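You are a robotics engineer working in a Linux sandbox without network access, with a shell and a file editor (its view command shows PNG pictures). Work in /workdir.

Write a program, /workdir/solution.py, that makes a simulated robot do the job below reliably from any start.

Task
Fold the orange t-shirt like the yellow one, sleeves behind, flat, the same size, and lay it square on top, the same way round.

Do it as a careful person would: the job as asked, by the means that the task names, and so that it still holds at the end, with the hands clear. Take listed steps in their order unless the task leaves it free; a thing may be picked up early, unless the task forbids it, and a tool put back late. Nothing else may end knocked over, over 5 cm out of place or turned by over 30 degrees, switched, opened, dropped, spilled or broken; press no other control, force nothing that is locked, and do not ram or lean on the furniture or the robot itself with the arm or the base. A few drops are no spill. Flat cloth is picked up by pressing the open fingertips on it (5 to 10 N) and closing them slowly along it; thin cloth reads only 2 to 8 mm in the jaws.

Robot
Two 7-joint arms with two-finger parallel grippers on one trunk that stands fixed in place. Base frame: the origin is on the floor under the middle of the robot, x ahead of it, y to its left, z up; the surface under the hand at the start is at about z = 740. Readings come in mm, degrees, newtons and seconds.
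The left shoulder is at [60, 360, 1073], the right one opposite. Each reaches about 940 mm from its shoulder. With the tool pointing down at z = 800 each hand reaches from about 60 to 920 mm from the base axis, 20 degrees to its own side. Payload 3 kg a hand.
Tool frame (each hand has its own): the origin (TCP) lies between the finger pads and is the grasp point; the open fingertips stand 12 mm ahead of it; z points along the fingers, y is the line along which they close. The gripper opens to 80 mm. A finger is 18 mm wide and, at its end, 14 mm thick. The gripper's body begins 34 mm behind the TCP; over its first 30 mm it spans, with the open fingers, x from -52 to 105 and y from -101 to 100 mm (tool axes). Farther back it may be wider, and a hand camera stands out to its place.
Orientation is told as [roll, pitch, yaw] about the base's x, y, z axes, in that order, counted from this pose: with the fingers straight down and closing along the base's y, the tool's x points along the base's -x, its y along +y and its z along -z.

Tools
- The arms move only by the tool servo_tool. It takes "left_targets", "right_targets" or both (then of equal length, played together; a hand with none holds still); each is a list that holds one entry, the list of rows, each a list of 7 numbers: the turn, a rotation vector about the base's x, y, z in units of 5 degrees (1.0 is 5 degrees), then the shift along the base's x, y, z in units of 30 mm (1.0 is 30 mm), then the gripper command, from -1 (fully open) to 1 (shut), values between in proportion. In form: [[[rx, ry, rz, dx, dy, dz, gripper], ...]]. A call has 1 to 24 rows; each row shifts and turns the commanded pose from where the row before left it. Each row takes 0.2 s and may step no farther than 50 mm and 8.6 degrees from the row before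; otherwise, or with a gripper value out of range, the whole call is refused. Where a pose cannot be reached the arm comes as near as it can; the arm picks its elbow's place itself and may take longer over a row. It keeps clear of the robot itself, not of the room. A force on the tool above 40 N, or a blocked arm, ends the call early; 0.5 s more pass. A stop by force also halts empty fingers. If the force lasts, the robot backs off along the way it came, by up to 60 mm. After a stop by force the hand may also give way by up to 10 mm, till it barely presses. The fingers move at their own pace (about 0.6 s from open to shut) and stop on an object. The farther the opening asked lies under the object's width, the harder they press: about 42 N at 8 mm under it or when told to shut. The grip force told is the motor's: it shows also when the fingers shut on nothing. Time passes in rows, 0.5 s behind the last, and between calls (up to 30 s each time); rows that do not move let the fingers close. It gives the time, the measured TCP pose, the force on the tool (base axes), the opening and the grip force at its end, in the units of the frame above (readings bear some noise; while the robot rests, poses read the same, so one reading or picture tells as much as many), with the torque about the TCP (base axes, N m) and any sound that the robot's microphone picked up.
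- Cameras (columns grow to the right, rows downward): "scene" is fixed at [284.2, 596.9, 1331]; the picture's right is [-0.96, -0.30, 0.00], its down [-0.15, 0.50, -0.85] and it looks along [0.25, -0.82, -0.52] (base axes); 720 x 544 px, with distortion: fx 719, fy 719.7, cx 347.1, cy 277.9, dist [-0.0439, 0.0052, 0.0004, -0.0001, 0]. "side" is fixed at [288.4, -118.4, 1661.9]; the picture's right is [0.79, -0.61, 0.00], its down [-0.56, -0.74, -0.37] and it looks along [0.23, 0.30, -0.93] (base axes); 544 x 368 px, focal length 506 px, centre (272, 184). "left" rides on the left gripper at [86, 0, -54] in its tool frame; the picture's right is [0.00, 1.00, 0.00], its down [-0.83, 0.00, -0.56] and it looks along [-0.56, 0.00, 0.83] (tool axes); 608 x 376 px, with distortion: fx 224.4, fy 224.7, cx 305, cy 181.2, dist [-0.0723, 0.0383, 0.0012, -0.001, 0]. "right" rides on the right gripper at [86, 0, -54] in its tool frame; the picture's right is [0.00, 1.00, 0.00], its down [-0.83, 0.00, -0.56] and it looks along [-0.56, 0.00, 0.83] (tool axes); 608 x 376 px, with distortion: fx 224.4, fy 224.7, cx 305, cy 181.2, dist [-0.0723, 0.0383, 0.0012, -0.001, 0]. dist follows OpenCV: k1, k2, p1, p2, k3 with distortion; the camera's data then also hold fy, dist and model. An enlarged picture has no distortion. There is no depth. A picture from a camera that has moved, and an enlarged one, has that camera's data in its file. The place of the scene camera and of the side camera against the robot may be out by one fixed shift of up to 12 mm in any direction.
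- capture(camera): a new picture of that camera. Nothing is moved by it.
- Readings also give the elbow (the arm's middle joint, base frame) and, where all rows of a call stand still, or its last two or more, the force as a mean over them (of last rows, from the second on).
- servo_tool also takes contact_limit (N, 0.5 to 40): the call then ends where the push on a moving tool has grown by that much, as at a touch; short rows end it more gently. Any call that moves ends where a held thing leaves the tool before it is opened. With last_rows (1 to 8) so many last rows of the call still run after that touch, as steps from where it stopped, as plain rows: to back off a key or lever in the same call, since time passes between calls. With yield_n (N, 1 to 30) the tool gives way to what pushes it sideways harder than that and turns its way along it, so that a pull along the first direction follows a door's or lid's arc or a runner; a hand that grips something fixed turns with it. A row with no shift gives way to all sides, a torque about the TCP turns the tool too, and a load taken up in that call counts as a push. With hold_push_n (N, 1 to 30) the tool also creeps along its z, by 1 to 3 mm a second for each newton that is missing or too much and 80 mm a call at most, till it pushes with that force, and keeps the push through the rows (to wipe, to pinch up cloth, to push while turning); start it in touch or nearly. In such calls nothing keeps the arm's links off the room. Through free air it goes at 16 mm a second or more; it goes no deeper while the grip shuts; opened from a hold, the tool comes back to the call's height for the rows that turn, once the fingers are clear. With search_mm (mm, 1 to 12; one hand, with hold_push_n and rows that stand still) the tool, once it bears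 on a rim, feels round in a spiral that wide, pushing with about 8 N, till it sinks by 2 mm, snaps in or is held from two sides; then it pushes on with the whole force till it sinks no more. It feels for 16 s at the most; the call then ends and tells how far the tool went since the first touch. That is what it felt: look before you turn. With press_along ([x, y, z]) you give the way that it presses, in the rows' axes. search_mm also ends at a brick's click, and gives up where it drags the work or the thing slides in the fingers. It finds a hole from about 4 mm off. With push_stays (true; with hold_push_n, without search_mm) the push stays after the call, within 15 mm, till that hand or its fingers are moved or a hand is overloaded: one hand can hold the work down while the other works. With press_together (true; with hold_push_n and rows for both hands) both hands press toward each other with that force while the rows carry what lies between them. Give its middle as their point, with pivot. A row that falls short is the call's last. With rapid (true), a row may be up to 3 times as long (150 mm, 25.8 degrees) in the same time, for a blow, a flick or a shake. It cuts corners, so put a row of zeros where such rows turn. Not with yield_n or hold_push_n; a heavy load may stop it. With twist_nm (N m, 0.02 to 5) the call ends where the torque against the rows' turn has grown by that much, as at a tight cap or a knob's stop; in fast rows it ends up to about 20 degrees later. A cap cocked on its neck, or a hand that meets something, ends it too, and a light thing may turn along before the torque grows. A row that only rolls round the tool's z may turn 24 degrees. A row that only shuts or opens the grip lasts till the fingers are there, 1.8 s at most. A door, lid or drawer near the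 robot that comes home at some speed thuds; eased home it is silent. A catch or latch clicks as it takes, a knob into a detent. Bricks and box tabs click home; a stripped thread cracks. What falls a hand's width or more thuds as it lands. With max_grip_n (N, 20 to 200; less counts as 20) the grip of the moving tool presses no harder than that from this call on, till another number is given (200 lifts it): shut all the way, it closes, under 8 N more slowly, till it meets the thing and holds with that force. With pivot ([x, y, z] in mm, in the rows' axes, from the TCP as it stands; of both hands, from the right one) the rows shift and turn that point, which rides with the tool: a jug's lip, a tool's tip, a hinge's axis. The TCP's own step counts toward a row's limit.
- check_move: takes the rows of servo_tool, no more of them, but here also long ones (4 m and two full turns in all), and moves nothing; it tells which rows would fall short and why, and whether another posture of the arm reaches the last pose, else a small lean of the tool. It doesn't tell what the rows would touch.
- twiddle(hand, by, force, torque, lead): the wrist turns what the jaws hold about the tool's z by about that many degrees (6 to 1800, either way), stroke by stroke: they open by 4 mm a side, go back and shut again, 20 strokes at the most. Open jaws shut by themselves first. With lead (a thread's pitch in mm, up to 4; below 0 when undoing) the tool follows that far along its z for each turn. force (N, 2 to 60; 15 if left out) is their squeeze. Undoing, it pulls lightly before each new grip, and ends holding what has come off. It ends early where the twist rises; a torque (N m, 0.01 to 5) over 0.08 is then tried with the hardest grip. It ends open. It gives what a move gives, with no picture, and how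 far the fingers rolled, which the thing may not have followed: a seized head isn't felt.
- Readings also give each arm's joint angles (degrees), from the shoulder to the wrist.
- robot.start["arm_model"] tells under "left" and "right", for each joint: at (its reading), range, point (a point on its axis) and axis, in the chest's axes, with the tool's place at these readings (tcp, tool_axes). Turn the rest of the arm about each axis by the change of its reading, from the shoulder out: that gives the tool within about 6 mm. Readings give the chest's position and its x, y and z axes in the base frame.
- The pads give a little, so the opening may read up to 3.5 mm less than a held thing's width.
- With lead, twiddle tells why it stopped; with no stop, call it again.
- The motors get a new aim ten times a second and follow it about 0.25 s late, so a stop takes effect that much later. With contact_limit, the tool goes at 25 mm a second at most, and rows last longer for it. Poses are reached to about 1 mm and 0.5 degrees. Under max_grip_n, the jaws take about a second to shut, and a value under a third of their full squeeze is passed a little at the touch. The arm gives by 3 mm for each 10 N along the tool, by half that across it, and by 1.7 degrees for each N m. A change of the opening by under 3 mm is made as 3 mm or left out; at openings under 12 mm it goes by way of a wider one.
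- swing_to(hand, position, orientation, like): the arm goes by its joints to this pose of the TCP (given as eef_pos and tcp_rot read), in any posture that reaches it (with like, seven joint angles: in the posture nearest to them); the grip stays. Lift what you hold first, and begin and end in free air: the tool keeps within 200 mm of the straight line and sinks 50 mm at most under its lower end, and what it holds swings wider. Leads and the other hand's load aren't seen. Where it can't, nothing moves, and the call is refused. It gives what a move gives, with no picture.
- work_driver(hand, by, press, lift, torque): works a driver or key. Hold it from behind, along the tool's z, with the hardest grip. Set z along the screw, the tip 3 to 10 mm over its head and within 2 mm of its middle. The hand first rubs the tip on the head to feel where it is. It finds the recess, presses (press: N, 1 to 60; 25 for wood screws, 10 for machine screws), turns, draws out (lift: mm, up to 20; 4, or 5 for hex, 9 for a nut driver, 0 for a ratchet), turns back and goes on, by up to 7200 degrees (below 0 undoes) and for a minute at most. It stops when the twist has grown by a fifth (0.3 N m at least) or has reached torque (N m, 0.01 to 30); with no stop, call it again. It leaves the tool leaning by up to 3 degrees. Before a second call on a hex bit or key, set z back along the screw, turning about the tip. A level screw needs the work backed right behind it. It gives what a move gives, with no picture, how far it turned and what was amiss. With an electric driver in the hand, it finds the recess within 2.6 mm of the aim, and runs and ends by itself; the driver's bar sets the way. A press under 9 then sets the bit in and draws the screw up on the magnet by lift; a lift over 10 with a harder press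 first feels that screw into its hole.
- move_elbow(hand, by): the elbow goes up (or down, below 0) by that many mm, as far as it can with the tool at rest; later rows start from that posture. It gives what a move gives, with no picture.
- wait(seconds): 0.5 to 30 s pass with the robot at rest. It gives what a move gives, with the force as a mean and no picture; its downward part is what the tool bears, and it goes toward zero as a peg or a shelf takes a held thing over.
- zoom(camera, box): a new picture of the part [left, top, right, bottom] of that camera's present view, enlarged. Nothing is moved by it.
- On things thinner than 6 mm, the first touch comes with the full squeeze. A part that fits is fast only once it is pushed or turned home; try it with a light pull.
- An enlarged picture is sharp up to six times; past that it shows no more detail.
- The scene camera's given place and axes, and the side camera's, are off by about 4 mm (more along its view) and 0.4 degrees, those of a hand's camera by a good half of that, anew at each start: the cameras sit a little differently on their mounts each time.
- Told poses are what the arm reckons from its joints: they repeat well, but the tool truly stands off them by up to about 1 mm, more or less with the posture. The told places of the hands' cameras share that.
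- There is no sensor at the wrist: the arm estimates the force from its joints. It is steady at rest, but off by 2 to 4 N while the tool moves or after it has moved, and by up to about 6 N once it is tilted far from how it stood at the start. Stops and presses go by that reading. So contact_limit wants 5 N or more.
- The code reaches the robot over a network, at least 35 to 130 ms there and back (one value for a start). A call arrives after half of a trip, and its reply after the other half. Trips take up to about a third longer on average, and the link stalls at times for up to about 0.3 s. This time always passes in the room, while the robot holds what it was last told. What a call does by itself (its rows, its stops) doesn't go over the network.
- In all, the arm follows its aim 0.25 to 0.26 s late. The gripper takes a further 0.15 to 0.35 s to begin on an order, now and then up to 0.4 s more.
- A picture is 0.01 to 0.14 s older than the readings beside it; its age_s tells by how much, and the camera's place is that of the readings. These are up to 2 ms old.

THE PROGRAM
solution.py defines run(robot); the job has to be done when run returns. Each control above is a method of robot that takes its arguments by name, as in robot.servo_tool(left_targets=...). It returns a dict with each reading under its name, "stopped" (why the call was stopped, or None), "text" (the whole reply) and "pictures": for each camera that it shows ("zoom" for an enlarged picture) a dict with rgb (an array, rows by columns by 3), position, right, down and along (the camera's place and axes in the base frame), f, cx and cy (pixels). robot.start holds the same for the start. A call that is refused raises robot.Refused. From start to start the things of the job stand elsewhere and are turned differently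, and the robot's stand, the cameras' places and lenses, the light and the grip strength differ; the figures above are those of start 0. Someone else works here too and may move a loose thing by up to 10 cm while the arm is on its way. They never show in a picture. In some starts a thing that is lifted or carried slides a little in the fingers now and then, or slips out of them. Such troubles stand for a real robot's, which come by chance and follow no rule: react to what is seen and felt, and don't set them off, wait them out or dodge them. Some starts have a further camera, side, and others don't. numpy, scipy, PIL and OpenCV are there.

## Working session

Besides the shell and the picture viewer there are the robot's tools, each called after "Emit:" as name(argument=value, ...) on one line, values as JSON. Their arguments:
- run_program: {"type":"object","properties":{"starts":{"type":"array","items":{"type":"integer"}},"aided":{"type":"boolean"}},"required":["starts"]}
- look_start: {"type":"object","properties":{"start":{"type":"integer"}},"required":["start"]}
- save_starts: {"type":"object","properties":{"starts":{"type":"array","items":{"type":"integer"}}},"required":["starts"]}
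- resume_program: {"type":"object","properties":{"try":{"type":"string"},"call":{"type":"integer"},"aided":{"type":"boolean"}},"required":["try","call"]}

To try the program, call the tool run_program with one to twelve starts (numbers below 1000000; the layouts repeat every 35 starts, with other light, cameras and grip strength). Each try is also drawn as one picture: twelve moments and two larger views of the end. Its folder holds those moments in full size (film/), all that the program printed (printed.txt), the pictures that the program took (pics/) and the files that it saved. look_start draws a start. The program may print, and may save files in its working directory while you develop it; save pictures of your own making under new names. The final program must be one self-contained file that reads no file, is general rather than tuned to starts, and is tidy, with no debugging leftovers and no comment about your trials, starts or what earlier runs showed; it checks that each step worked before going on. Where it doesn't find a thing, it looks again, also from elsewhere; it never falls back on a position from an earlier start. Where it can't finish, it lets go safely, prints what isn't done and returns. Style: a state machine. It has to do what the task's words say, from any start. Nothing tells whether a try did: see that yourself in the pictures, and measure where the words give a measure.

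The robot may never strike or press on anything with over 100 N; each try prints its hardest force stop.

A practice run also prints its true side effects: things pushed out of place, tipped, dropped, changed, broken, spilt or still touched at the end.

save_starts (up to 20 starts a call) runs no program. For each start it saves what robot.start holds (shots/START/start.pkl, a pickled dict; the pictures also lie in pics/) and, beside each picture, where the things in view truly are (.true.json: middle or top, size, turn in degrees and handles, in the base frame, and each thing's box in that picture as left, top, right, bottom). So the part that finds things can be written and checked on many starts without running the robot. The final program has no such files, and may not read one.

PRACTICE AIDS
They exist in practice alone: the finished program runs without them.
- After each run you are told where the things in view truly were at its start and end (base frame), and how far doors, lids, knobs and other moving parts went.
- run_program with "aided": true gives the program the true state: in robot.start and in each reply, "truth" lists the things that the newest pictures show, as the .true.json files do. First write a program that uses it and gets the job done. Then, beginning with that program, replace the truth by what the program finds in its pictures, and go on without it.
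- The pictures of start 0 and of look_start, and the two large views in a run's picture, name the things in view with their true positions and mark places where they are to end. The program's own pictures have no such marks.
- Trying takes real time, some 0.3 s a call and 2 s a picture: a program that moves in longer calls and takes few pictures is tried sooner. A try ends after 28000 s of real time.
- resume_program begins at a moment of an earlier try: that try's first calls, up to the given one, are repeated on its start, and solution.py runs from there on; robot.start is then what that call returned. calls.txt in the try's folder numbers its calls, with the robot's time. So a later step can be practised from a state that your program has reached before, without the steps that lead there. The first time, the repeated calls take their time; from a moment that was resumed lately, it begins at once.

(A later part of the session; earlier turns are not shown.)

```bash
cd /workdir && sed -n 290,540p src/d_job.py; cat src/z_dev.py; cat tmp/x.sh tmp/ed.py
```

```text
        self.holder, self.corner_held = hand, known or self.untouched
        self.sleeve_side = SIDE[hand] if self.corner_held else 0
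        self.untouched = False
        self.arms.move(self.arms.raised([hand], 150))
        return self.take_corner

    def take_corner(self):
        """The free hand takes the lowest tip of the hanging shirt."""
        arms, holder, taker = self.arms, self.holder, OTHER[self.holder]
        self.hang = hanging_place(self.table)
        poses = watching(taker, self.hang)
        approach = poses[-1][0]
        arms.move(Leg({holder: Goal(vec(*self.hang, TABLE + 650), rot(0, 0, approach + 180 * SIDE[taker])),
                       taker: poses[0][1]}), pause(HANDS, 1.6))
        for _ in range(3):
            views = []
            for _, pose in poses:
                arms.move(Leg({taker: pose}))
                views.append(arms.view(taker))
            self.check_grip([holder])
            tip = lowest_tip(views, arms.position(holder))
            self.diagonal = arms.position(holder)[2] - tip[2]
            rotation = rot(0, -70, approach)
            ahead, place = rotation.apply([0, 0, -1]), tip + (0, 0, 16)
            arms.move(Leg({taker: Goal(place - 110 * ahead, rotation)}),
                      Leg({taker: Goal(place + 5 * ahead)}, 30), grip([taker], SHUT))
            if arms.holds(taker):
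                across = self.corner_held and DIAGONAL[0] < self.diagonal < DIAGONAL[1]
                return self.lay_out if across else self.change_hands
            arms.move(grip([taker], OPEN), Leg({taker: Goal(place - 130 * ahead)}))
        raise Trouble("the hanging tip was missed")

    def change_hands(self):
        """Leaves the shirt to the hand that took its lowest tip, which is surely a corner."""
        arms, holder = self.arms, self.holder
        half = np.clip(self.diagonal / 2 - 40, 90, 200)
        arms.move(abreast(Frame(self.hang, 0), half, 0, TABLE + 420))
        self.check_grip(HANDS)
        outward = arms.aim[holder].position + (0, 120 * SIDE[holder], 40)
        arms.move(grip([holder], OPEN), Leg({holder: Goal(outward)}))
        self.holder, self.corner_held, self.sleeve_side = OTHER[holder], True, 0
        return self.take_corner

    def lay_out(self):
        """Draws the shirt out by its diagonal and lays it down with the shoulders free."""
        arms = self.arms
        half = (self.diagonal - 15) / 2
        place = laying_place(self.table, self.sleeve_side)
        end = abreast(place, half - 2, 0, TABLE + 30)
        for hand, goal in end.goals.items():
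            if self.table.read("room", goal.position) < 130:
                end.goals[hand] = goal._replace(position=vec(*goal.position[:2], self.pile_top + 28))
        arms.move(abreast(place, half - 32, -260, TABLE + 390), abreast(place, half, -340, TABLE + 330))
        self.check_grip(HANDS)
        arms.move(end, grip(HANDS, 36))
        arms.move(arms.raised(HANDS, 90))
        self.shirt_at = place.world((0, -130))
        # A sleeve that was caught in the air is twisted, and would spoil the hold on its shoulder.
        return self.draw_flat if self.sleeve_side else self.pick_up

    def draw_flat(self):
        """Lifts the shirt by its shoulders and draws it toward the robot, flat and face down."""
        arms = self.arms
        self.survey()
        cloth = self.look()
        yoke, _, misfit = cloth.find(YOKE)
        if cloth.face_up or misfit > 4.5 or abs(wrap(yoke.heading)) > 75:
            return self.pick_up
        half, inset = SHOULDER_GRIP
        down = {}
        for hand in HANDS:
            places = yoke.world([(SIDE[hand] * (half - u), inset + d - u / 2)
                                 for u in (0, 12, 24, 36) for d in range(0, 16, 3)])
            rotation = rot(0, 0, wrap(yoke.heading) - 90 * SIDE[hand])
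            goals = (self.pinch_goal(hand, place, rotation, 44)
                     for place in places[cloth.grid.read(cloth.depth, places) > 6])
            down[hand] = next(filter(None, goals), None)
        if None in down.values():
            raise Spoilt("there is no room for the hands")
        self.pinch(cloth, down)
        half = np.linalg.norm(down["left"].position - down["right"].position) / 2
        self.frame = frame = folding_place(self.table)
        far = max((d for d in range(400, 470, 5) if all(
            span(hand, frame.world((SIDE[hand] * half, d))) < 890 for hand in HANDS)), default=400)
        half = min(half, SHOULDER_GRIP[0]) + 2
        arms.move(arms.raised(HANDS, 150), abreast(frame, half, 230, TABLE + 450),
                  abreast(frame, half, far - 15, TABLE + 450), pause(HANDS, 0.4))
        self.check_grip(HANDS)
        arms.move(abreast(frame, half, far, TABLE + 400), abreast(frame, half, inset + 10, TABLE + 28),
                  grip(HANDS, 36))
        arms.move(arms.raised(HANDS, 90))
        self.shirt_at = frame.world((0, LENGTH / 2))
        return self.check_flat

    def check_flat(self):
        cloth = self.look()
        frame, errors = cloth.find_body(self.frame)
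        collar = frame.world(trace(YOKE[2:], 10)[0])
        misfit = abs(cloth.grid.read(cloth.depth, collar[self.table.read("inland", collar) > -8]))
        if cloth.face_up or np.percentile(errors, 85) > 14 or misfit.sum() > 12 * len(collar):
            return self.pick_up
        self.frame, self.cloth = frame, cloth
        return self.fold_sides

    def fold_sides(self):
        """Folds the sleeves onto the back, then the hem corners, till a strip is left."""
        half, frame = self.pile.width / 2 + 2, self.frame
        cloth, self.cloth = self.cloth or self.look(), None
        for _ in range(5):
            local = frame.local(cloth.points)
            upper, lower = local[local[:, 1] < 225], local[local[:, 1] > 260]
            if cloth.face_up or min(len(upper), len(lower)) < 4000:
                return self.pick_up
            sleeves = [side for side in (-1, 1) if (side * upper[:, 0]).max() > half + 60]
            corners = [side for side in (-1, 1) if (side * lower[:, 0]).max() > half + 14]
            for side in sleeves:
                start = upper[np.argmax(upper @ (side, 0.1))] + (-17 * side, 2)
                beyond = np.linalg.norm(start - (side * SHOULDER[0], SHOULDER[1])) - 30
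                end = vec(side * (2 * half - SHOULDER[0]), SHOULDER[1]) + beyond * unit((-side, 0.75))
                self.fold_over(cloth if side == sleeves[0] else None, side, start, end, 44, 0.7)
            for side in [] if sleeves else corners:
                start = lower[np.argmax(lower @ (side, 0.15))] + (-14 * side, -16)
                end = vec(side * (2 * half - HALF_WIDTH + 20), LENGTH - 18)
                self.fold_over(cloth if side == corners[0] else None, side, start, end, 40, 0.8)
            if not sleeves and not corners:
                self.cloth = cloth
                return self.turn_over
            cloth = self.look()
        return self.pick_up

    def turn_over(self):
        """Both hands bring the collar end over onto the hem, so that the front comes on top."""
        arms = self.arms
        cloth, self.cloth = self.cloth or self.look(), None
        if Packet(cloth, self.frame.heading).face_up:
            return self.carry
        box, width, length = box_of(cloth.points, self.frame.heading)
        if not -90 < length - LENGTH < 35 or not -25 < width - self.pile.width < 35:
            raise Spoilt("the strip is out of shape")
        frame, inset = box.moved(d=-length / 2), 28
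        overhang = -self.table.read("inland", frame.world([(-70, 0), (0, 0), (70, 0)])).min()
        if overhang > 4:
            return self.push_inland(cloth, frame, overhang)
        end = length - LENGTH + 2 * self.pile.length - inset - 15

        def fits(d, z):
            goals = abreast(frame, 74, d, z, SPLAY, 30).goals
            return all(self.is_clear(goal) and span(hand, goal.position) < 800
                       for hand, goal in goals.items())

        pulls = [pull for pull in range(0, 200, 10) if frame.world((0, inset - pull))[0] > 250] or [0]
        pull = next((pull for pull in pulls if fits(end + 60 - pull, TABLE + 35)), pulls[-1])
        rise = next((rise for rise in range(0, 40, 4) if fits(end + 35 - pull, TABLE + 35 + rise)), 0)
        onward = next((d for d in (60, 50, 40) if fits(end + d - pull, TABLE + 40 + rise)), 35)
        half = self.pinch_pair(cloth, frame, inset, TABLE + 8)
        frame = frame.moved(d=-pull)
        radius = (end - inset) / 2
        legs = [abreast(frame, half, inset, TABLE + 40, SPLAY, step=40)] if pull else []
        legs += [abreast(frame, half, inset + radius * (1 - np.cos(angle)),
                         TABLE + 25 + 0.8 * radius * np.sin(angle) + (10 + rise) * angle / np.pi, SPLAY, step=49)
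                 for angle in np.radians([60, 120, 180])]
        arms.move(*legs, grip(HANDS, 30), abreast(frame, half, end + onward, TABLE + 40 + rise, SPLAY, step=25),
                  abreast(frame, half + 60, end + onward, TABLE + 140, SPLAY))
        self.shirt_at = frame.world((0, end - 60))
        return self.carry

    def push_inland(self, cloth, frame, overhang):
        """Draws a collar end that hangs over the table's edge onto the table."""
        d = overhang + 50
        half = self.pinch_pair(cloth, frame, d, TABLE + 10)
        self.arms.move(abreast(frame, half, d + 10, TABLE + 45, SPLAY),
                       abreast(frame, half, d + overhang + 35, TABLE + 40, SPLAY, step=25), grip(HANDS, 36),
                       abreast(frame, half + 20, d + overhang + 35, TABLE + 140, SPLAY))
        return self.turn_over

    def carry(self):
        """Lays the packet on the pile; a pile that the right hand cannot span is drawn near."""
        cloth = self.look(200, TABLE + 14)
        packet = Packet(cloth, self.frame.heading)
        if not packet.fits(self.pile):
            return self.pick_up
        self.measure_pile()
        if touchdown(self.pile.frame) < 52 and self.pile_home is None:
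            return self.draw_pile_near
        self.transfer(cloth, packet, TABLE, self.pile.frame, self.pile_top)
        return self.check_pile

    def draw_pile_near(self):
        self.pile_home = self.pile.frame
        self.push_pile(-next((d for d in range(20, 130, 5)
                              if touchdown(self.pile.frame.moved(d=-d)) >= 70), 130))
        self.survey()
        return self.carry

    def check_pile(self):
        """The packet has to cover the pile squarely, with nothing sticking out."""
        pile = self.pile
        cloth = self.look(200, self.pile_top + 12)
        packet = Packet(cloth, pile.frame.heading)
        size, local = vec(pile.width, pile.length), pile.frame.local(cloth.points)
        beyond = np.concatenate([local.max(0), -local.min(0)]) - np.tile(size / 2, 2)
        aside = (abs(pile.frame.local(cloth.pile)) - size / 2).max(1)
        in_place = np.count_nonzero((aside > 25) & (aside < 60)) < 300
        square = abs(packet.frame.heading - pile.frame.heading) < 7
        print("edges beyond the pile's:", beyond.round())
        if packet.fits(pile) and in_place and square and -21 < beyond.min() and beyond.max() < 14:
            return self.push_pile_back
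        self.cloth = cloth
        self.misses += 1
        return self.take_off

    def take_off(self):
        """Takes a badly laid packet back to the table, every other time to be folded anew."""
        cloth, self.cloth = self.cloth or self.look(200, self.pile_top + 12), None
        packet = Packet(cloth, self.pile.frame.heading)
        if self.misses % 2 and abs(packet.width - self.pile.width) < 30 and packet.filled > 0.8:
            target = self.frame.moved(d=LENGTH / 2 + 40)
            self.transfer(cloth, packet, self.pile_top, target, TABLE - 4)
            return self.carry
        place = cloth.grid.xy[np.unravel_index(np.argmax(cloth.depth), cloth.depth.shape)]
        self.pinch(cloth, {"left": pinching("left", place, rot(), 44, self.pile_top + 16, self.pile_top)})
        self.holder, self.corner_held, self.sleeve_side = "left", False, 0
        self.arms.move(self.arms.raised(["left"], 300))
        return self.take_corner

    def push_pile_back(self):
        if self.pile_home is None:
            return None
        self.push_pile(self.pile.frame.local(self.pile_home.origin)[1])
        self.shirt_at = self.pile.frame.origin
        packet = Packet(self.look(200, self.pile_top + 12), self.pile.frame.heading)
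        print("pile from its place:", self.pile_home.local(packet.frame.origin).round())
        return None


def run(robot):
    job = Job(robot)
    try:
        job.run()
        print("The orange t-shirt lies folded on the pile.")
    except (Trouble, robot.Refused) as trouble:
        job.let_go()
        print("Not done: the orange t-shirt is not folded on the pile;", trouble)


# ======== development tail
import pickle, os, time, traceback, builtins
_LOG = open('log.txt', 'w'); _LOOKS = []; _J = {}; _T0 = time.time()
def print(*a):
    t = _J['job'].arms.reading['t'] if 'job' in _J else 0
    builtins.print(f'{t:6.1f}', *a, file=_LOG, flush=True)
def _r(x):
    return np.round(x).astype(int).tolist()
_truth = {}; _CAP = 330
def _wrap(cls, name, after):
    f = getattr(cls, name)
    def g(self, *a, **k):
        if cls is Job: _J['job'] = self
        out = f(self, *a, **k); after(self, out, *a, **k); return out
    g.__name__ = name; setattr(cls, name, g)
class _Spy:
    def __init__(s, r): s._r = r; s.n = 0
    def __getattr__(s, k):
        v = getattr(s._r, k)
        if k in ('start', 'Refused') or not callable(v): return v
        def f(**kw):
            o = v(**kw); s.n += 1
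            if o.get('t', 0) > _CAP: raise TimeoutError('cap')
            for t in o.get('truth') or []: _truth[t['name'].split()[-2]] = t
            if o['stopped'] or 'short by' in o['text']:
                print('!!', s.n, [l[:150] for l in o['text'].split('\n') if not re.match(r'(t:|left_|right_|chest|left j|right j|stops so)', l)], *[(_r(o[h+'_eef_pos']), _r(o[h+'_joint angles'])) for h in HANDS])
            for p in (o.get('pictures') or {}).values(): _J['pic'] = p
            return o
        return f
def _looked(self, cloth, *a, **k):
    st = [f.name for f in traceback.extract_stack() if f.name not in ('g', '_looked', 'look')][-1]
    T = _truth.get('orange', {})
    print('  look', st, 'call', self.arms.robot.n, 'area', int(cloth.area), 'up' if cloth.face_up else '', '' if cloth.whole else 'CUT', 'top', T.get('top_z'))
    _LOOKS.append((st, _J['pic'], T, _r(cloth.middle()), (self.pile.frame.origin, self.pile.frame.heading, self.pile.width, self.pile.length) if self.pile else None)); pickle.dump(_LOOKS, open('looks.pkl', 'wb'))
_wrap(Job, 'look', _looked)
_wrap(Job, 'run', lambda *a: None)
_wrap(Job, 'measure_pile', lambda s, o: print('  pile', _r(s.pile.frame.origin), round(s.pile.frame.heading, 1), _r([s.pile.width, s.pile.length, s.pile_top]), _truth.get('yellow', {}).get('centre'), _truth.get('yellow', {}).get('yaw')))
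_wrap(Job, 'pinch', lambda s, o, c, t, *a, **k: print('  pinch call', s.arms.robot.n, *[f"{h[0]}{_r(s.arms.position(h))} F{s.arms.reading[h+'_ft_force'][2]} w{s.arms.reading[h+'_width']} q{_r(s.arms.reading[h+'_joint angles'])}" for h in t]))
_wrap(Cloth, 'find', lambda s, o, sh: print('  yoke' if sh is YOKE else '  flank', _r(o[0].origin), round(o[0].heading), o[1], round(o[2], 1)))
_wrap(Cloth, 'find_body', lambda s, o, g: print('  body', _r(o[0].origin), round(o[0].heading, 1), np.percentile(o[1], [50, 85, 100]).round(1), 'collar', np.mean(abs(s.grid.read(s.depth, o[0].world(trace(YOKE[2:], 10)[0])))).round(1), 'plan', _r(g.origin), g.heading))
_wrap(Packet, '__init__', lambda s, o, *a: print('  packet', _r([s.width, s.length]), round(s.filled, 2), round(s.frame.heading, 1)))
_tip = lowest_tip
def lowest_tip(views, top):
    t = _tip(views, top); o = _truth.get('orange', {}).get('own_corners')
    print('  tip', _r(t), 'len', round(top[2] - t[2]), o and min(o, key=lambda p: p[2]), o and [int(p[2]) for p in o]); return t
_run = run
def run(robot):
    try: _run(_Spy(robot))
    except Exception: print(traceback.format_exc())
    print('end real', int(time.time() - _T0))
# x.sh exp "extra python"
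cd /workdir; (cat src/z_dev.py tmp/$1.py; echo "$2") > tmp/tail.py; sh mk.sh tmp/tail.py
def sub(f,a,b,n=1):
    s=open(f).read(); assert s.count(a)>=1,(f,a); assert n==0 or s.count(a)==n,(f,a,s.count(a)); open(f,'w').write(s.replace(a,b))
def cut(f,a,b,new):
    s=open(f).read(); i=s.index(a); j=s.index(b,i+1) if b else len(s); open(f,'w').write(s[:i]+new+s[j:])
A,B,C,D,Z='src/a_base.py','src/b_vision.py','src/c_motion.py','src/d_job.py','src/z_dev.py'
```

```bash
cd /workdir && ls runs | tail -40 | tr '\n' ' '; echo; cat runs/025_start504/log.txt | cut -c1-220; ls runs/025_start504; cat tmp/lg.py tmp/lk.py tmp/wd.py
```

```text
018_start0 018_start105 018_start114 018_start125 018_start20 018_start35 018_start44 018_start55 018_start70 018_start79 018_start9 018_start90 019_start463 020_start463 021_start13 021_start48 021_start83 022_start118 022_start13 022_start48 022_start83 023_start13 023_start48 023_start83 024_start469 025_start490 025_start492 025_start495 025_start498 025_start499 025_start503 025_start504 025_start510 025_start513 025_start516 025_start517 025_start518 026_start469 027_start469 028_start469 
   0.0 state: begin
  12.3   pile [557, 475] 9.9 [187, 222, 787] [560.0, 478.0, 771.0] -81.0
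  12.3 state: pick_up
  16.0   look pick_up call 15 area 28692 up  top 814.0
  16.0   yoke [436, -49] 14 1 8.6
  16.0   flank [482, 251] 325 -1 12.2
  29.1   pinch call 20 r[599, 67, 757] F11.7 w8.4 q[23, 52, 18, 90, -22, 41, 75]
  30.5 state: take_corner
  41.2   tip [594, 5, 929] len 462 [597.0, 11.0, 924.0] [924, 1085, 1375, 940]
  45.9 state: lay_out
  53.9 state: draw_flat
  63.0   look draw_flat call 40 area 96428   top 787.0
  63.0   yoke [460, -78] 34 1 2.2
  73.6   pinch call 47 l[437, 80, 755] F13.4 w2.7 q[21, 28, 12, 140, -25, 14, -1] r[599, -162, 756] F9.1 w3.1 q[-2, 39, 20, 119, -29, 26, -84]
  83.4 state: check_flat
  86.6   look check_flat call 52 area 138440   top 764.0
  86.6   body [380, 115] -3.9 [1.7 5.  7.7] collar 3.7 plan [380, 120] -5.0
  86.6 state: fold_sides
  94.6   pinch call 57 r[524, -97, 757] F10.6 w4.2 q[11, 34, 16, 127, -24, 21, 50]
 106.6   pinch call 62 l[510, 330, 755] F9.9 w2.9 q[-4, 26, 5, 144, -11, 11, 8]
 114.1   look fold_sides call 65 area 72476   top 775.0
 120.7   pinch call 70 l[690, -31, 755] F7.3 w2.7 q[24, 60, 11, 73, -13, 48, 34]
 133.3   pinch call 75 l[760, 203, 758] F10.8 w1.5 q[5, 55, 10, 82, -12, 44, 14]
 138.6   look fold_sides call 78 area 75460   top 772.0
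 145.6   pinch call 83 l[773, 229, 755] F5.4 w2.3 q[4, 57, 8, 79, -9, 45, 11]
 152.0   look fold_sides call 86 area 73028   top 772.0
 152.0 state: turn_over
 152.0   packet [178, 438] 0.97 -0.0
 161.2   pinch call 93 l[417, 181, 758] F10.3 w3.1 q[21, 22, 8, 147, 86, 16, -146] r[416, 27, 758] F8.9 w2.9 q[15, 37, 32, 136, 25, -3, -76]
 167.3 state: carry
 170.5   look carry call 96 area 26796   top 779.0
 170.5   packet [192, 218] 0.95 -1.0
 178.5   pile [557, 477] 9.2 [186, 221, 789] [560.0, 479.0, 771.0] -81.0
 178.5 state: draw_pile_near
 194.2 state: carry
 201.7   look carry call 113 area 26580   top 779.0
 201.7   packet [190, 214] 0.97 -0.0
 205.0   pile [477, 460] 11.6 [188, 223, 787] [480.0, 464.0, 771.0] -80.0
 215.5   pinch call 126 l[522, 194, 760] F8.8 w7.1 q[-21, 34, 35, 139, 19, 8, -101] r[523, 40, 761] F7.9 w5.2 q[18, 41, 22, 119, 22, 10, -78]
 227.1 state: check_pile
 231.6   look check_pile call 133 area 38580 up  top 822.0
 231.6   packet [202, 217] 0.93 12.3
 231.6 edges beyond the pile's: [  2. -18.  11.  12.]
 231.6 state: push_pile_back
 241.0 !! 136 ['left hand out of reach, approached as far as the arm can: row 6 (row 6: joint 6, 7 at its end (1 is at the shoulder); short by 5.0 mm and 3.0 degrees)'] ([382, 442, 767], [115, -32, -142, 171, 3, -32, -20
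 242.9 !! 137 ['left hand out of reach, approached as far as the arm can: row 1 (row 1: joint 6, 7 at its end (1 is at the shoulder); short by 16.0 mm and 7.0 degrees'] ([383, 443, 766], [115, -32, -142, 171, 3, -33, -20
 243.7 !! 138 ['left hand out of reach, approached as far as the arm can: row 1 (row 1: joint 6, 7 at its end (1 is at the shoulder); short by 11.0 mm and 5.0 degrees'] ([385, 444, 768], [115, -32, -141, 171, 3, -32, -20
 244.4 !! 139 ['left hand out of reach, approached as far as the arm can: row 1 (row 1: joint 6, 7 at its end (1 is at the shoulder); short by 12.0 mm and 5.0 degrees'] ([386, 444, 768], [115, -32, -141, 170, 3, -32, -20
 245.2 !! 140 ['left hand out of reach, approached as far as the arm can: row 1 (row 1: joint 6, 7 at its end (1 is at the shoulder); short by 11.0 mm and 5.0 degrees'] ([387, 445, 769], [115, -32, -142, 170, 3, -33, -20
 245.9 !! 141 ['left hand out of reach, approached as far as the arm can: row 1 (row 1: joint 6, 7 at its end (1 is at the shoulder); short by 10.0 mm and 5.0 degrees'] ([390, 446, 770], [115, -32, -141, 170, 3, -32, -20
 246.7 !! 142 ['left hand out of reach, approached as far as the arm can: row 1 (row 1: joint 6, 7 at its end (1 is at the shoulder); short by 10.0 mm and 5.0 degrees'] ([390, 446, 770], [115, -32, -141, 170, 3, -32, -20
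 247.5 !! 143 ['left hand out of reach, approached as far as the arm can: row 1 (row 1: joint 6, 7 at its end (1 is at the shoulder); short by 10.0 mm and 5.0 degrees'] ([392, 447, 770], [115, -32, -141, 170, 3, -33, -20
 248.2 !! 144 ['left hand out of reach, approached as far as the arm can: row 1 (row 1: joint 6, 7 at its end (1 is at the shoulder); short by 8.0 mm and 5.0 degrees)'] ([393, 448, 771], [115, -32, -141, 170, 3, -32, -20
 249.0 !! 145 ['left hand out of reach, approached as far as the arm can: row 1 (row 1: joint 6, 7 at its end (1 is at the shoulder); short by 8.0 mm and 5.0 degrees)'] ([395, 447, 771], [116, -32, -141, 170, 4, -32, -20
 249.8 !! 146 ['left hand out of reach, approached as far as the arm can: row 1 (row 1: joint 6, 7 at its end (1 is at the shoulder); short by 7.0 mm and 5.0 degrees)'] ([396, 448, 772], [116, -31, -141, 170, 4, -32, -20
 250.5 !! 147 ['left hand out of reach, approached as far as the arm can: row 1 (row 1: joint 6, 7 at its end (1 is at the shoulder); short by 8.0 mm and 5.0 degrees)'] ([396, 449, 772], [116, -32, -142, 170, 4, -33, -20
 251.3 !! 148 ['left hand out of reach, approached as far as the arm can: row 1 (row 1: joint 6, 7 at its end (1 is at the shoulder); short by 7.0 mm and 5.0 degrees)'] ([398, 449, 773], [116, -31, -141, 169, 5, -33, -20
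 252.0 trouble: a place is out of reach
 254.7 state: push_pile_back
 261.5 !! 152 ['left hand out of reach, approached as far as the arm can: row 6 (row 6: joint 6, 7 at its end (1 is at the shoulder); short by 5.0 mm and 3.0 degrees)'] ([383, 443, 764], [116, -33, -143, 171, 2, -33, -20
 263.3 !! 153 ['left hand out of reach, approached as far as the arm can: row 1 (row 1: joint 6, 7 at its end (1 is at the shoulder); short by 15.0 mm and 7.0 degrees'] ([384, 444, 764], [116, -33, -143, 170, 2, -33, -20
 264.1 !! 154 ['left hand out of reach, approached as far as the arm can: row 1 (row 1: joint 6, 7 at its end (1 is at the shoulder); short by 10.0 mm and 5.0 degrees'] ([386, 444, 766], [116, -32, -142, 170, 2, -32, -20
 264.9 !! 155 ['left hand out of reach, approached as far as the arm can: row 1 (row 1: joint 6, 7 at its end (1 is at the shoulder); short by 11.0 mm and 6.0 degrees'] ([388, 445, 766], [116, -32, -143, 170, 3, -33, -20
 265.6 !! 156 ['left hand out of reach, approached as far as the arm can: row 1 (row 1: joint 6, 7 at its end (1 is at the shoulder); short by 9.0 mm and 5.0 degrees)'] ([390, 445, 767], [116, -32, -142, 170, 3, -32, -20
 266.4 !! 157 ['left hand out of reach, approached as far as the arm can: row 1 (row 1: joint 6, 7 at its end (1 is at the shoulder); short by 9.0 mm and 5.0 degrees)'] ([391, 446, 767], [116, -32, -143, 170, 3, -33, -20
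 267.1 !! 158 ['left hand out of reach, approached as far as the arm can: row 1 (row 1: joint 6, 7 at its end (1 is at the shoulder); short by 8.0 mm and 5.0 degrees)'] ([392, 447, 768], [116, -32, -142, 170, 3, -33, -20
 267.9 !! 159 ['left hand out of reach, approached as far as the arm can: row 1 (row 1: joint 6, 7 at its end (1 is at the shoulder); short by 8.0 mm and 5.0 degrees)'] ([394, 448, 769], [116, -32, -142, 169, 3, -32, -20
 268.6 !! 160 ['left hand out of reach, approached as far as the arm can: row 1 (row 1: joint 6, 7 at its end (1 is at the shoulder); short by 7.0 mm and 5.0 degrees)'] ([396, 448, 769], [117, -32, -142, 169, 3, -33, -20
 269.4 !! 161 ['left hand out of reach, approached as far as the arm can: row 1 (row 1: joint 6, 7 at its end (1 is at the shoulder); short by 7.0 mm and 5.0 degrees)'] ([396, 449, 770], [117, -32, -142, 169, 3, -32, -20
 270.2 !! 162 ['left hand out of reach, approached as far as the arm can: row 1 (row 1: joint 6, 7 at its end (1 is at the shoulder); short by 7.0 mm and 5.0 degrees)'] ([397, 449, 770], [117, -32, -142, 169, 4, -32, -20
 270.9 !! 163 ['left hand out of reach, approached as far as the arm can: row 1 (row 1: joint 6, 7 at its end (1 is at the shoulder); short by 7.0 mm and 5.0 degrees)'] ([398, 449, 770], [117, -32, -142, 169, 4, -33, -20
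 271.7 !! 164 ['left hand out of reach, approached as far as the arm can: row 1 (row 1: joint 6, 7 at its end (1 is at the shoulder); short by 6.0 mm and 5.0 degrees)'] ([400, 450, 771], [117, -32, -142, 169, 3, -33, -20
 272.4 trouble: a place is out of reach
 275.5 state: push_pile_back
 282.9 !! 168 ['left hand out of reach, approached as far as the arm can: row 6 (row 6: joint 6, 7 at its end (1 is at the shoulder); short by 5.0 mm and 3.0 degrees)'] ([382, 443, 765], [115, -33, -142, 171, 4, -32, -20
 284.7 !! 169 ['left hand out of reach, approached as far as the arm can: row 1 (row 1: joint 6, 7 at its end (1 is at the shoulder); short by 15.0 mm and 7.0 degrees'] ([384, 443, 765], [116, -33, -142, 170, 4, -33, -20
 285.5 !! 170 ['left hand out of reach, approached as far as the arm can: row 1 (row 1: joint 6, 7 at its end (1 is at the shoulder); short by 11.0 mm and 5.0 degrees'] ([386, 444, 766], [115, -32, -142, 170, 4, -32, -20
 286.3 !! 171 ['left hand out of reach, approached as far as the arm can: row 1 (row 1: joint 6, 7 at its end (1 is at the shoulder); short by 11.0 mm and 6.0 degrees'] ([387, 445, 766], [115, -32, -142, 170, 4, -32, -20
 287.0 !! 172 ['left hand out of reach, approached as far as the arm can: row 1 (row 1: joint 6, 7 at its end (1 is at the shoulder); short by 11.0 mm and 6.0 degrees'] ([388, 445, 767], [115, -32, -142, 170, 4, -33, -20
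 287.8 !! 173 ['left hand out of reach, approached as far as the arm can: row 1 (row 1: joint 6, 7 at its end (1 is at the shoulder); short by 9.0 mm and 5.0 degrees)'] ([390, 446, 768], [115, -32, -142, 170, 4, -32, -20
 288.5 !! 174 ['left hand out of reach, approached as far as the arm can: row 1 (row 1: joint 6, 7 at its end (1 is at the shoulder); short by 9.0 mm and 5.0 degrees)'] ([392, 446, 768], [116, -32, -142, 170, 4, -32, -20
 289.3 !! 175 ['left hand out of reach, approached as far as the arm can: row 1 (row 1: joint 6, 7 at its end (1 is at the shoulder); short by 9.0 mm and 5.0 degrees)'] ([392, 446, 768], [116, -32, -142, 170, 4, -32, -20
 290.1 !! 176 ['left hand out of reach, approached as far as the arm can: row 1 (row 1: joint 6, 7 at its end (1 is at the shoulder); short by 8.0 mm and 5.0 degrees)'] ([394, 447, 769], [116, -32, -142, 170, 4, -33, -20
 290.8 !! 177 ['left hand out of reach, approached as far as the arm can: row 1 (row 1: joint 6, 7 at its end (1 is at the shoulder); short by 7.0 mm and 5.0 degrees)'] ([395, 448, 770], [116, -32, -141, 169, 4, -32, -20
 291.6 !! 178 ['left hand out of reach, approached as far as the arm can: row 1 (row 1: joint 6, 7 at its end (1 is at the shoulder); short by 7.0 mm and 5.0 degrees)'] ([396, 448, 770], [116, -32, -142, 169, 4, -33, -20
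 292.3 !! 179 ['left hand out of reach, approached as far as the arm can: row 1 (row 1: joint 6, 7 at its end (1 is at the shoulder); short by 7.0 mm and 5.0 degrees)'] ([397, 449, 771], [116, -32, -141, 169, 4, -33, -20
 293.1 !! 180 ['left hand out of reach, approached as far as the arm can: row 1 (row 1: joint 6, 7 at its end (1 is at the shoulder); short by 7.0 mm and 5.0 degrees)'] ([398, 450, 771], [116, -32, -141, 169, 4, -32, -20
 293.9 trouble: a place is out of reach
 296.6 state: push_pile_back
 303.9 !! 184 ['left hand out of reach, approached as far as the arm can: row 6 (row 6: joint 6, 7 at its end (1 is at the shoulder); short by 7.0 mm and 3.0 degrees)'] ([380, 441, 764], [115, -32, -142, 171, 2, -32, -20
 305.6 !! 185 ['left hand out of reach, approached as far as the arm can: row 1 (row 1: joint 6, 7 at its end (1 is at the shoulder); short by 17.0 mm and 7.0 degrees'] ([381, 442, 764], [116, -33, -142, 171, 3, -33, -20
 306.4 !! 186 ['left hand out of reach, approached as far as the arm can: row 1 (row 1: joint 6, 7 at its end (1 is at the shoulder); short by 12.0 mm and 6.0 degrees'] ([384, 443, 766], [115, -32, -142, 171, 3, -32, -20
 307.2 !! 187 ['left hand out of reach, approached as far as the arm can: row 1 (row 1: joint 6, 7 at its end (1 is at the shoulder); short by 12.0 mm and 6.0 degrees'] ([385, 444, 766], [116, -33, -142, 170, 3, -33, -20
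 307.9 !! 188 ['left hand out of reach, approached as far as the arm can: row 1 (row 1: joint 6, 7 at its end (1 is at the shoulder); short by 10.0 mm and 5.0 degrees'] ([387, 445, 766], [115, -32, -142, 170, 3, -32, -20
 308.7 !! 189 ['left hand out of reach, approached as far as the arm can: row 1 (row 1: joint 6, 7 at its end (1 is at the shoulder); short by 10.0 mm and 5.0 degrees'] ([388, 445, 768], [116, -32, -142, 170, 3, -32, -20
 309.5 !! 190 ['left hand out of reach, approached as far as the arm can: row 1 (row 1: joint 6, 7 at its end (1 is at the shoulder); short by 10.0 mm and 5.0 degrees'] ([389, 446, 768], [116, -32, -142, 170, 4, -33, -20
 310.2 !! 191 ['left hand out of reach, approached as far as the arm can: row 1 (row 1: joint 6, 7 at its end (1 is at the shoulder); short by 9.0 mm and 5.0 degrees)'] ([391, 446, 769], [116, -32, -142, 170, 4, -32, -20
 311.0 !! 192 ['left hand out of reach, approached as far as the arm can: row 1 (row 1: joint 6, 7 at its end (1 is at the shoulder); short by 9.0 mm and 5.0 degrees)'] ([392, 447, 769], [116, -32, -142, 170, 4, -32, -20
 311.7 !! 193 ['left hand out of reach, approached as far as the arm can: row 1 (row 1: joint 6, 7 at its end (1 is at the shoulder); short by 9.0 mm and 5.0 degrees)'] ([393, 448, 769], [116, -32, -142, 170, 4, -33, -20
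 312.5 !! 194 ['left hand out of reach, approached as far as the arm can: row 1 (row 1: joint 6, 7 at its end (1 is at the shoulder); short by 8.0 mm and 5.0 degrees)'] ([394, 448, 770], [116, -32, -142, 170, 4, -33, -20
 313.3 !! 195 ['left hand out of reach, approached as far as the arm can: row 1 (row 1: joint 6, 7 at its end (1 is at the shoulder); short by 7.0 mm and 5.0 degrees)'] ([396, 449, 771], [116, -32, -142, 169, 4, -32, -20
 314.0 !! 196 ['left hand out of reach, approached as far as the arm can: row 1 (row 1: joint 6, 7 at its end (1 is at the shoulder); short by 7.0 mm and 5.0 degrees)'] ([397, 449, 771], [117, -32, -142, 169, 4, -33, -20
 314.8 trouble: a place is out of reach
 317.3 state: push_pile_back
 324.1 !! 200 ['left hand out of reach, approached as far as the arm can: row 6 (row 6: joint 6, 7 at its end (1 is at the shoulder); short by 5.0 mm and 3.0 degrees)'] ([382, 442, 764], [116, -32, -142, 171, 3, -32, -20
 325.9 !! 201 ['left hand out of reach, approached as far as the arm can: row 1 (row 1: joint 6, 7 at its end (1 is at the shoulder); short by 16.0 mm and 7.0 degrees'] ([384, 443, 764], [116, -33, -143, 170, 3, -33, -20
 326.7 !! 202 ['left hand out of reach, approached as far as the arm can: row 1 (row 1: joint 6, 7 at its end (1 is at the shoulder); short by 11.0 mm and 5.0 degrees'] ([386, 444, 766], [116, -32, -142, 170, 3, -32, -20
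 327.4 !! 203 ['left hand out of reach, approached as far as the arm can: row 1 (row 1: joint 6, 7 at its end (1 is at the shoulder); short by 11.0 mm and 6.0 degrees'] ([387, 444, 767], [116, -32, -142, 170, 3, -32, -20
 328.2 !! 204 ['left hand out of reach, approached as far as the arm can: row 1 (row 1: joint 6, 7 at its end (1 is at the shoulder); short by 11.0 mm and 6.0 degrees'] ([388, 444, 767], [116, -32, -142, 170, 3, -33, -20
 329.0 !! 205 ['left hand out of reach, approached as far as the arm can: row 1 (row 1: joint 6, 7 at its end (1 is at the shoulder); short by 9.0 mm and 5.0 degrees)'] ([390, 446, 768], [116, -32, -142, 170, 3, -32, -20
 329.7 Traceback (most recent call last):
  File "solution.py", line 1282, in run
    try: _run(_Spy(robot))
         ~~~~^^^^^^^^^^^^^
  File "solution.py", line 1228, in run
    job.run()
    ~~~~~~~^^
  File "solution.py", line 1248, in g
    out = f(self, *a, **k); after(self, out, *a, **k); return out
  File "solution.py", line 744, in run
    state = state()
  File "solution.py", line 1218, in push_pile_back
    self.push_pile(self.pile.frame.local(self.pile_home.origin)[1])
    ~~~~~~~~~~~~~~^^^^^^^^^^^^^^^^^^^^^^^^^^^^^^^^^^^^^^^^^^^^^^^^^
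  File "solution.py", line 952, in push_pile
    self.arms.move(tips(abs(by), 14, 12), tips(abs(by) - 30, 16), tips(abs(by) - 40, 160), half_turned)
    ~~~~~~~~~~~~~~^^^^^^^^^^^^^^^^^^^^^^^^^^^^^^^^^^^^^^^^^^^^^^^^^^^^^^^^^^^^^^^^^^^^^^^^^^^^^^^^^^^^^
  File "solution.py", line 545, in move
    self.follow(path)
    ~~~~~~~~~~~^^^^^^
  File "solution.py", line 562, in follow
    self.reading = self.robot.servo_tool(**{
                   ~~~~~~~~~~~~~~~~~~~~~^^^^
        hand + "_targets": [self.rows(hand, path[:done])] for hand in last})
        ^^^^^^^^^^^^^^^^^^^^^^^^^^^^^^^^^^^^^^^^^^^^^^^^^^^^^^^^^^^^^^^^^^^^
  File "solution.py", line 1257, in f
    if o.get('t', 0) > _CAP: raise TimeoutError('cap')
                             ^^^^^^^^^^^^^^^^^^^^^^^^^
TimeoutError: cap

 329.7 end real 2088
calls.txt
film
film.png
log.txt
looks.pkl
pics
printed.txt
solution.py
import sys,glob,re
for d in sorted(glob.glob(f'/workdir/runs/{sys.argv[1]}*')):
    out=[]
    for l in open(d+'/log.txt'):
        m=re.match(r'\s*([\d.]+) (state|trouble|!!|end|Not|The)(.*)',l)
        if m:
            if m[2]=='state': out.append(m[3][2:].strip().replace('take_corner','corner').replace('check_','c_').replace('draw_flat','draw').replace('fold_sides','sides'))
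            elif m[2]=='trouble': out.append('<'+m[3][2:45]+'>')
            elif m[2]=='!!': out.append('!')
            else: out.append(m[1]+' '+m[2]+m[3][:70])
        elif 'Error' in l: out.append(l.strip()[:80])
    print(d.split('start')[1],f"L{int(d.split('start')[1])%35}:",' '.join(out))
import sys; sys.path.insert(0,'/workdir/tmp')
from geo import *
# lk.py RUN tags ncols res radius [max per run] [starts]
run=sys.argv[1]; tags=sys.argv[2].split(','); n=int(sys.argv[3]); res=float(sys.argv[4]); R=float(sys.argv[5]); sl=eval('slice('+sys.argv[6]+')') if len(sys.argv)>6 else slice(None)
only=eval(sys.argv[7]) if len(sys.argv)>7 else None
ims=[]
for d in sorted(glob.glob(f'/workdir/runs/{run}_start*'),key=lambda s:int(s.split('start')[1])):
    s=int(d.split('start')[1])
    if only and s not in only: continue
    try: L=pickle.load(open(d+'/looks.pkl','rb'))
    except Exception: continue
    for tag,p,T,c,pile in [l for l in L if tags==['all'] or l[0] in tags][sl]:
        z=795 if tag in('check_pile','take_off','push_pile_back') else 748
        if z>790: c=pile[0]
        o=ortho(p,c[0]-R,c[0]+R,c[1]-R,c[1]+R,z,res); o=np.uint8(np.clip(o*(150/max(60,np.percentile(o[...,0],60))),0,255))
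        if z>790:
            a=np.radians(pile[1]); dd=np.array([np.cos(a),np.sin(a)]); uu=np.array([-dd[1],dd[0]])
            q=np.array([uu*i*pile[2]/2+dd*j*pile[3]/2 for i,j in ((1,1),(1,-1),(-1,-1),(-1,1))]); cv2.polylines(o,[((R-q[:,::-1])/res).astype('i4')],True,(0,0,255))
        cv2.putText(o,f'{s} {tag[:7]} {T.get("top_z","")}',(3,12),0,.42,(0,255,255)); ims.append(o)
save('/workdir/tmp/a.png',tile(ims,min(n,len(ims))))
import sys; sys.path.insert(0,'/workdir/tmp')
from geo import tile,save,ortho,glob,pickle
exec(open('src/a_base.py').read()+open('src/b_vision.py').read()+open('src/c_motion.py').read())
def prof(cloth,h,ds,fromfar):
    f,w,L=box_of(cloth.points,h); l=f.local(cloth.points); d=(L/2-l[:,1]) if fromfar else l[:,1]+L/2
    return [int(np.ptp(l[abs(d-x)<5,0])) if (abs(d-x)<5).any() else 0 for x in ds],int(L)
for d in sorted(glob.glob(f'runs/{sys.argv[1]}_start*')):
    L=pickle.load(open(d+'/looks.pkl','rb')); out=[]; last=None
    for k,(tag,p,T,c,pile) in enumerate(L):
        nxt=L[k+1][0] if k+1<len(L) else ''
        if tag=='fold_sides' and nxt in('carry','turn_over'): out.append('S%s%d'%prof(Cloth(View(p),c,750),0,(35,70,130,215,300,400),False))
        if tag=='carry' and last!='carry': out.append('T%s%d'%prof(Cloth(View(p),c,754),0,(35,70,130,190),True))
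        if tag=='check_pile': out.append('P%s%d h%d'%(*prof(Cloth(View(p),c,792),pile[1],(35,70,130,190),True),T.get('top_z',0)-782))
        last=tag
    print(d.split('start')[1],' '.join(out).replace(', ',' '))
```

```bash
cd /workdir && python tmp/wd.py 025 2>&1 | cut -c1-260; python tmp/lk.py 025 check_flat,fold_sides 8 2.4 290 ":4" "[490,495,498,504,510,516]"; grep -h -B1 -A1 '!!.*force' runs/025_start{499,503}/log.txt | cut -c1-330
```

```text
490 S[190 188 184 176 175 173]434 T[182 182 183 183]217
492 S[180 181 178 176 175 176]428 T[180 175 175 179]217 P[224 222 197 178]219 h49
495 S[172 176 174 180 176 174]433 T[176 170 176 180]428
498 S[181 175 161 131 154 73]429 T[73 137 152 138]426
499 S[161 166 171 177 172 150]441 T[155 186 183 182]236
503 S[182 181 179 179 173 159]431 T[178 172 176 176]233 P[217 208 191 174]227 h35 T[242 228 198 182]234
504 S[166 172 176 174 174 166]437 T[190 186 182 178]218 P[203 205 196 184]218 h40
510 
513 S[182 180 177 169 160 153]429 T[173 172 180 184]206 P[203 196 194 171]196 h47 T[233 233 199 177]208
516 S[180 182 180 174 164 172]439 T[170 152 160 170]442
517 S[174 176 172 176 174 176]441 T[168 178 180 178]231 P[196 197 192 184]218 h49 T[219 206 192 181]228
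518 S[184 182 178 170 160 160]428 T[184 174 184 184]214
  86.6   pinch call 56 r[434, -146, 756] F15.9 w4.5 q[-5, 28, 26, 144, -49, 15, 59]
 101.0 !! 65 ['stopped in row 1 (left hand): the force on the tool passed its limit at 40 N (the readings are from after the stop); the commanded pose is now the mea'] ([326, 253, 755], [29, 19, -21, 166, -59, -8, 75]) ([602, -479, 949], [-45, 12, 33, 125, -9, 46, -6])
 103.1 trouble: stopped in row 1 (left hand): the force on the tool passed its limit at 40 N (the readings are from after the stop); the commanded pose is now the measured one
--
 173.7   packet [179, 443] 0.94 10.1
 182.2 !! 105 ['stopped in row 1 (right hand): the force on the tool passed its limit at 40 N (the readings are from after the stop); the commanded pose is now the me'] ([270, 96, 759], [41, 20, 12, 150, 146, 10, -173]) ([298, -58, 756], [-5, 36, 48, 160, 23, -17, -88])
 183.4 trouble: stopped in row 1 (right hand): the force on the tool passed its limit at 40 N (the readings are from after the stop); the commanded pose is now the measured one
--
  95.2   pinch call 59 r[408, -155, 756] F8.6 w7.7 q[-6, 26, 26, 148, -54, 14, 70]
 108.4 !! 67 ['stopped in row 1 (left hand): the force on the tool passed its limit at 40 N (the readings are from after the stop); the commanded pose is now the mea'] ([357, 256, 754], [12, 19, -6, 162, -56, -2, 64]) ([601, -480, 950], [-51, 13, 40, 125, -11, 46, -4])
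 109.4 trouble: stopped in row 1 (left hand): the force on the tool passed its limit at 40 N (the readings are from after the stop); the commanded pose is now the measured oneTraceback (most recent call last):
  File "/workdir/tmp/lk.py", line 4, in <module>
    run=sys.argv[1]; tags=sys.argv[2].split(','); n=int(sys.argv[3]); res=float(sys.argv[4]); R=float(sys.argv[5]); sl=eval('slice('+sys.argv[6]+')') if len(sys.argv)>6 else slice(None)
                                                                                                                       ~~~~^^^^^^^^^^^^^^^^^^^^^^^^^^
  File "<string>", line 1
    slice(:4)
          ^
SyntaxError: invalid syntax
```

View /workdir/tmp/a.png

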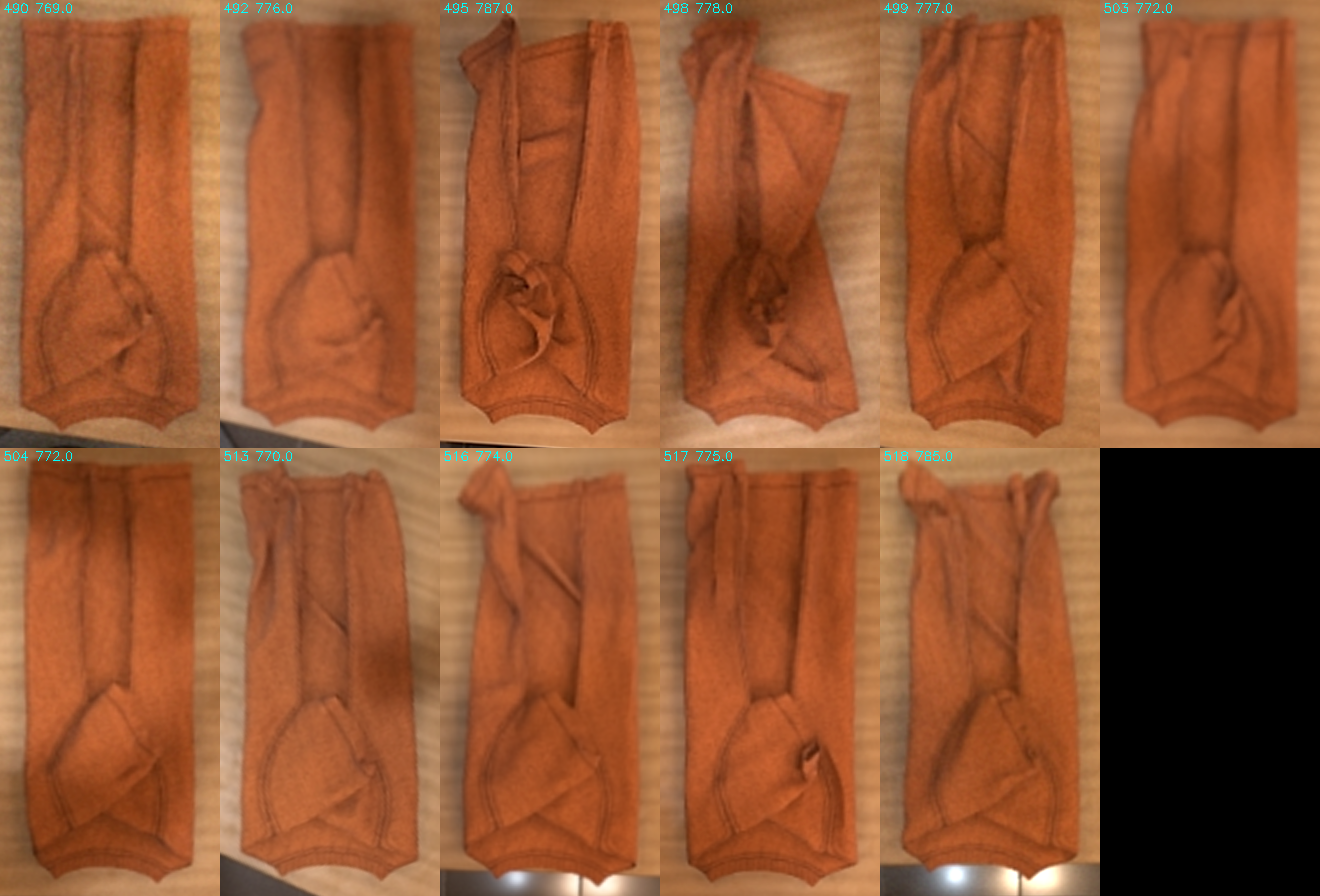

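```bash
cd /workdir && python tmp/lk.py 025 check_flat,fold_sides 6 2.6 290 "0,3" "[490,495,498,504,510,516,503,513]"
```

```text
(no output)
```

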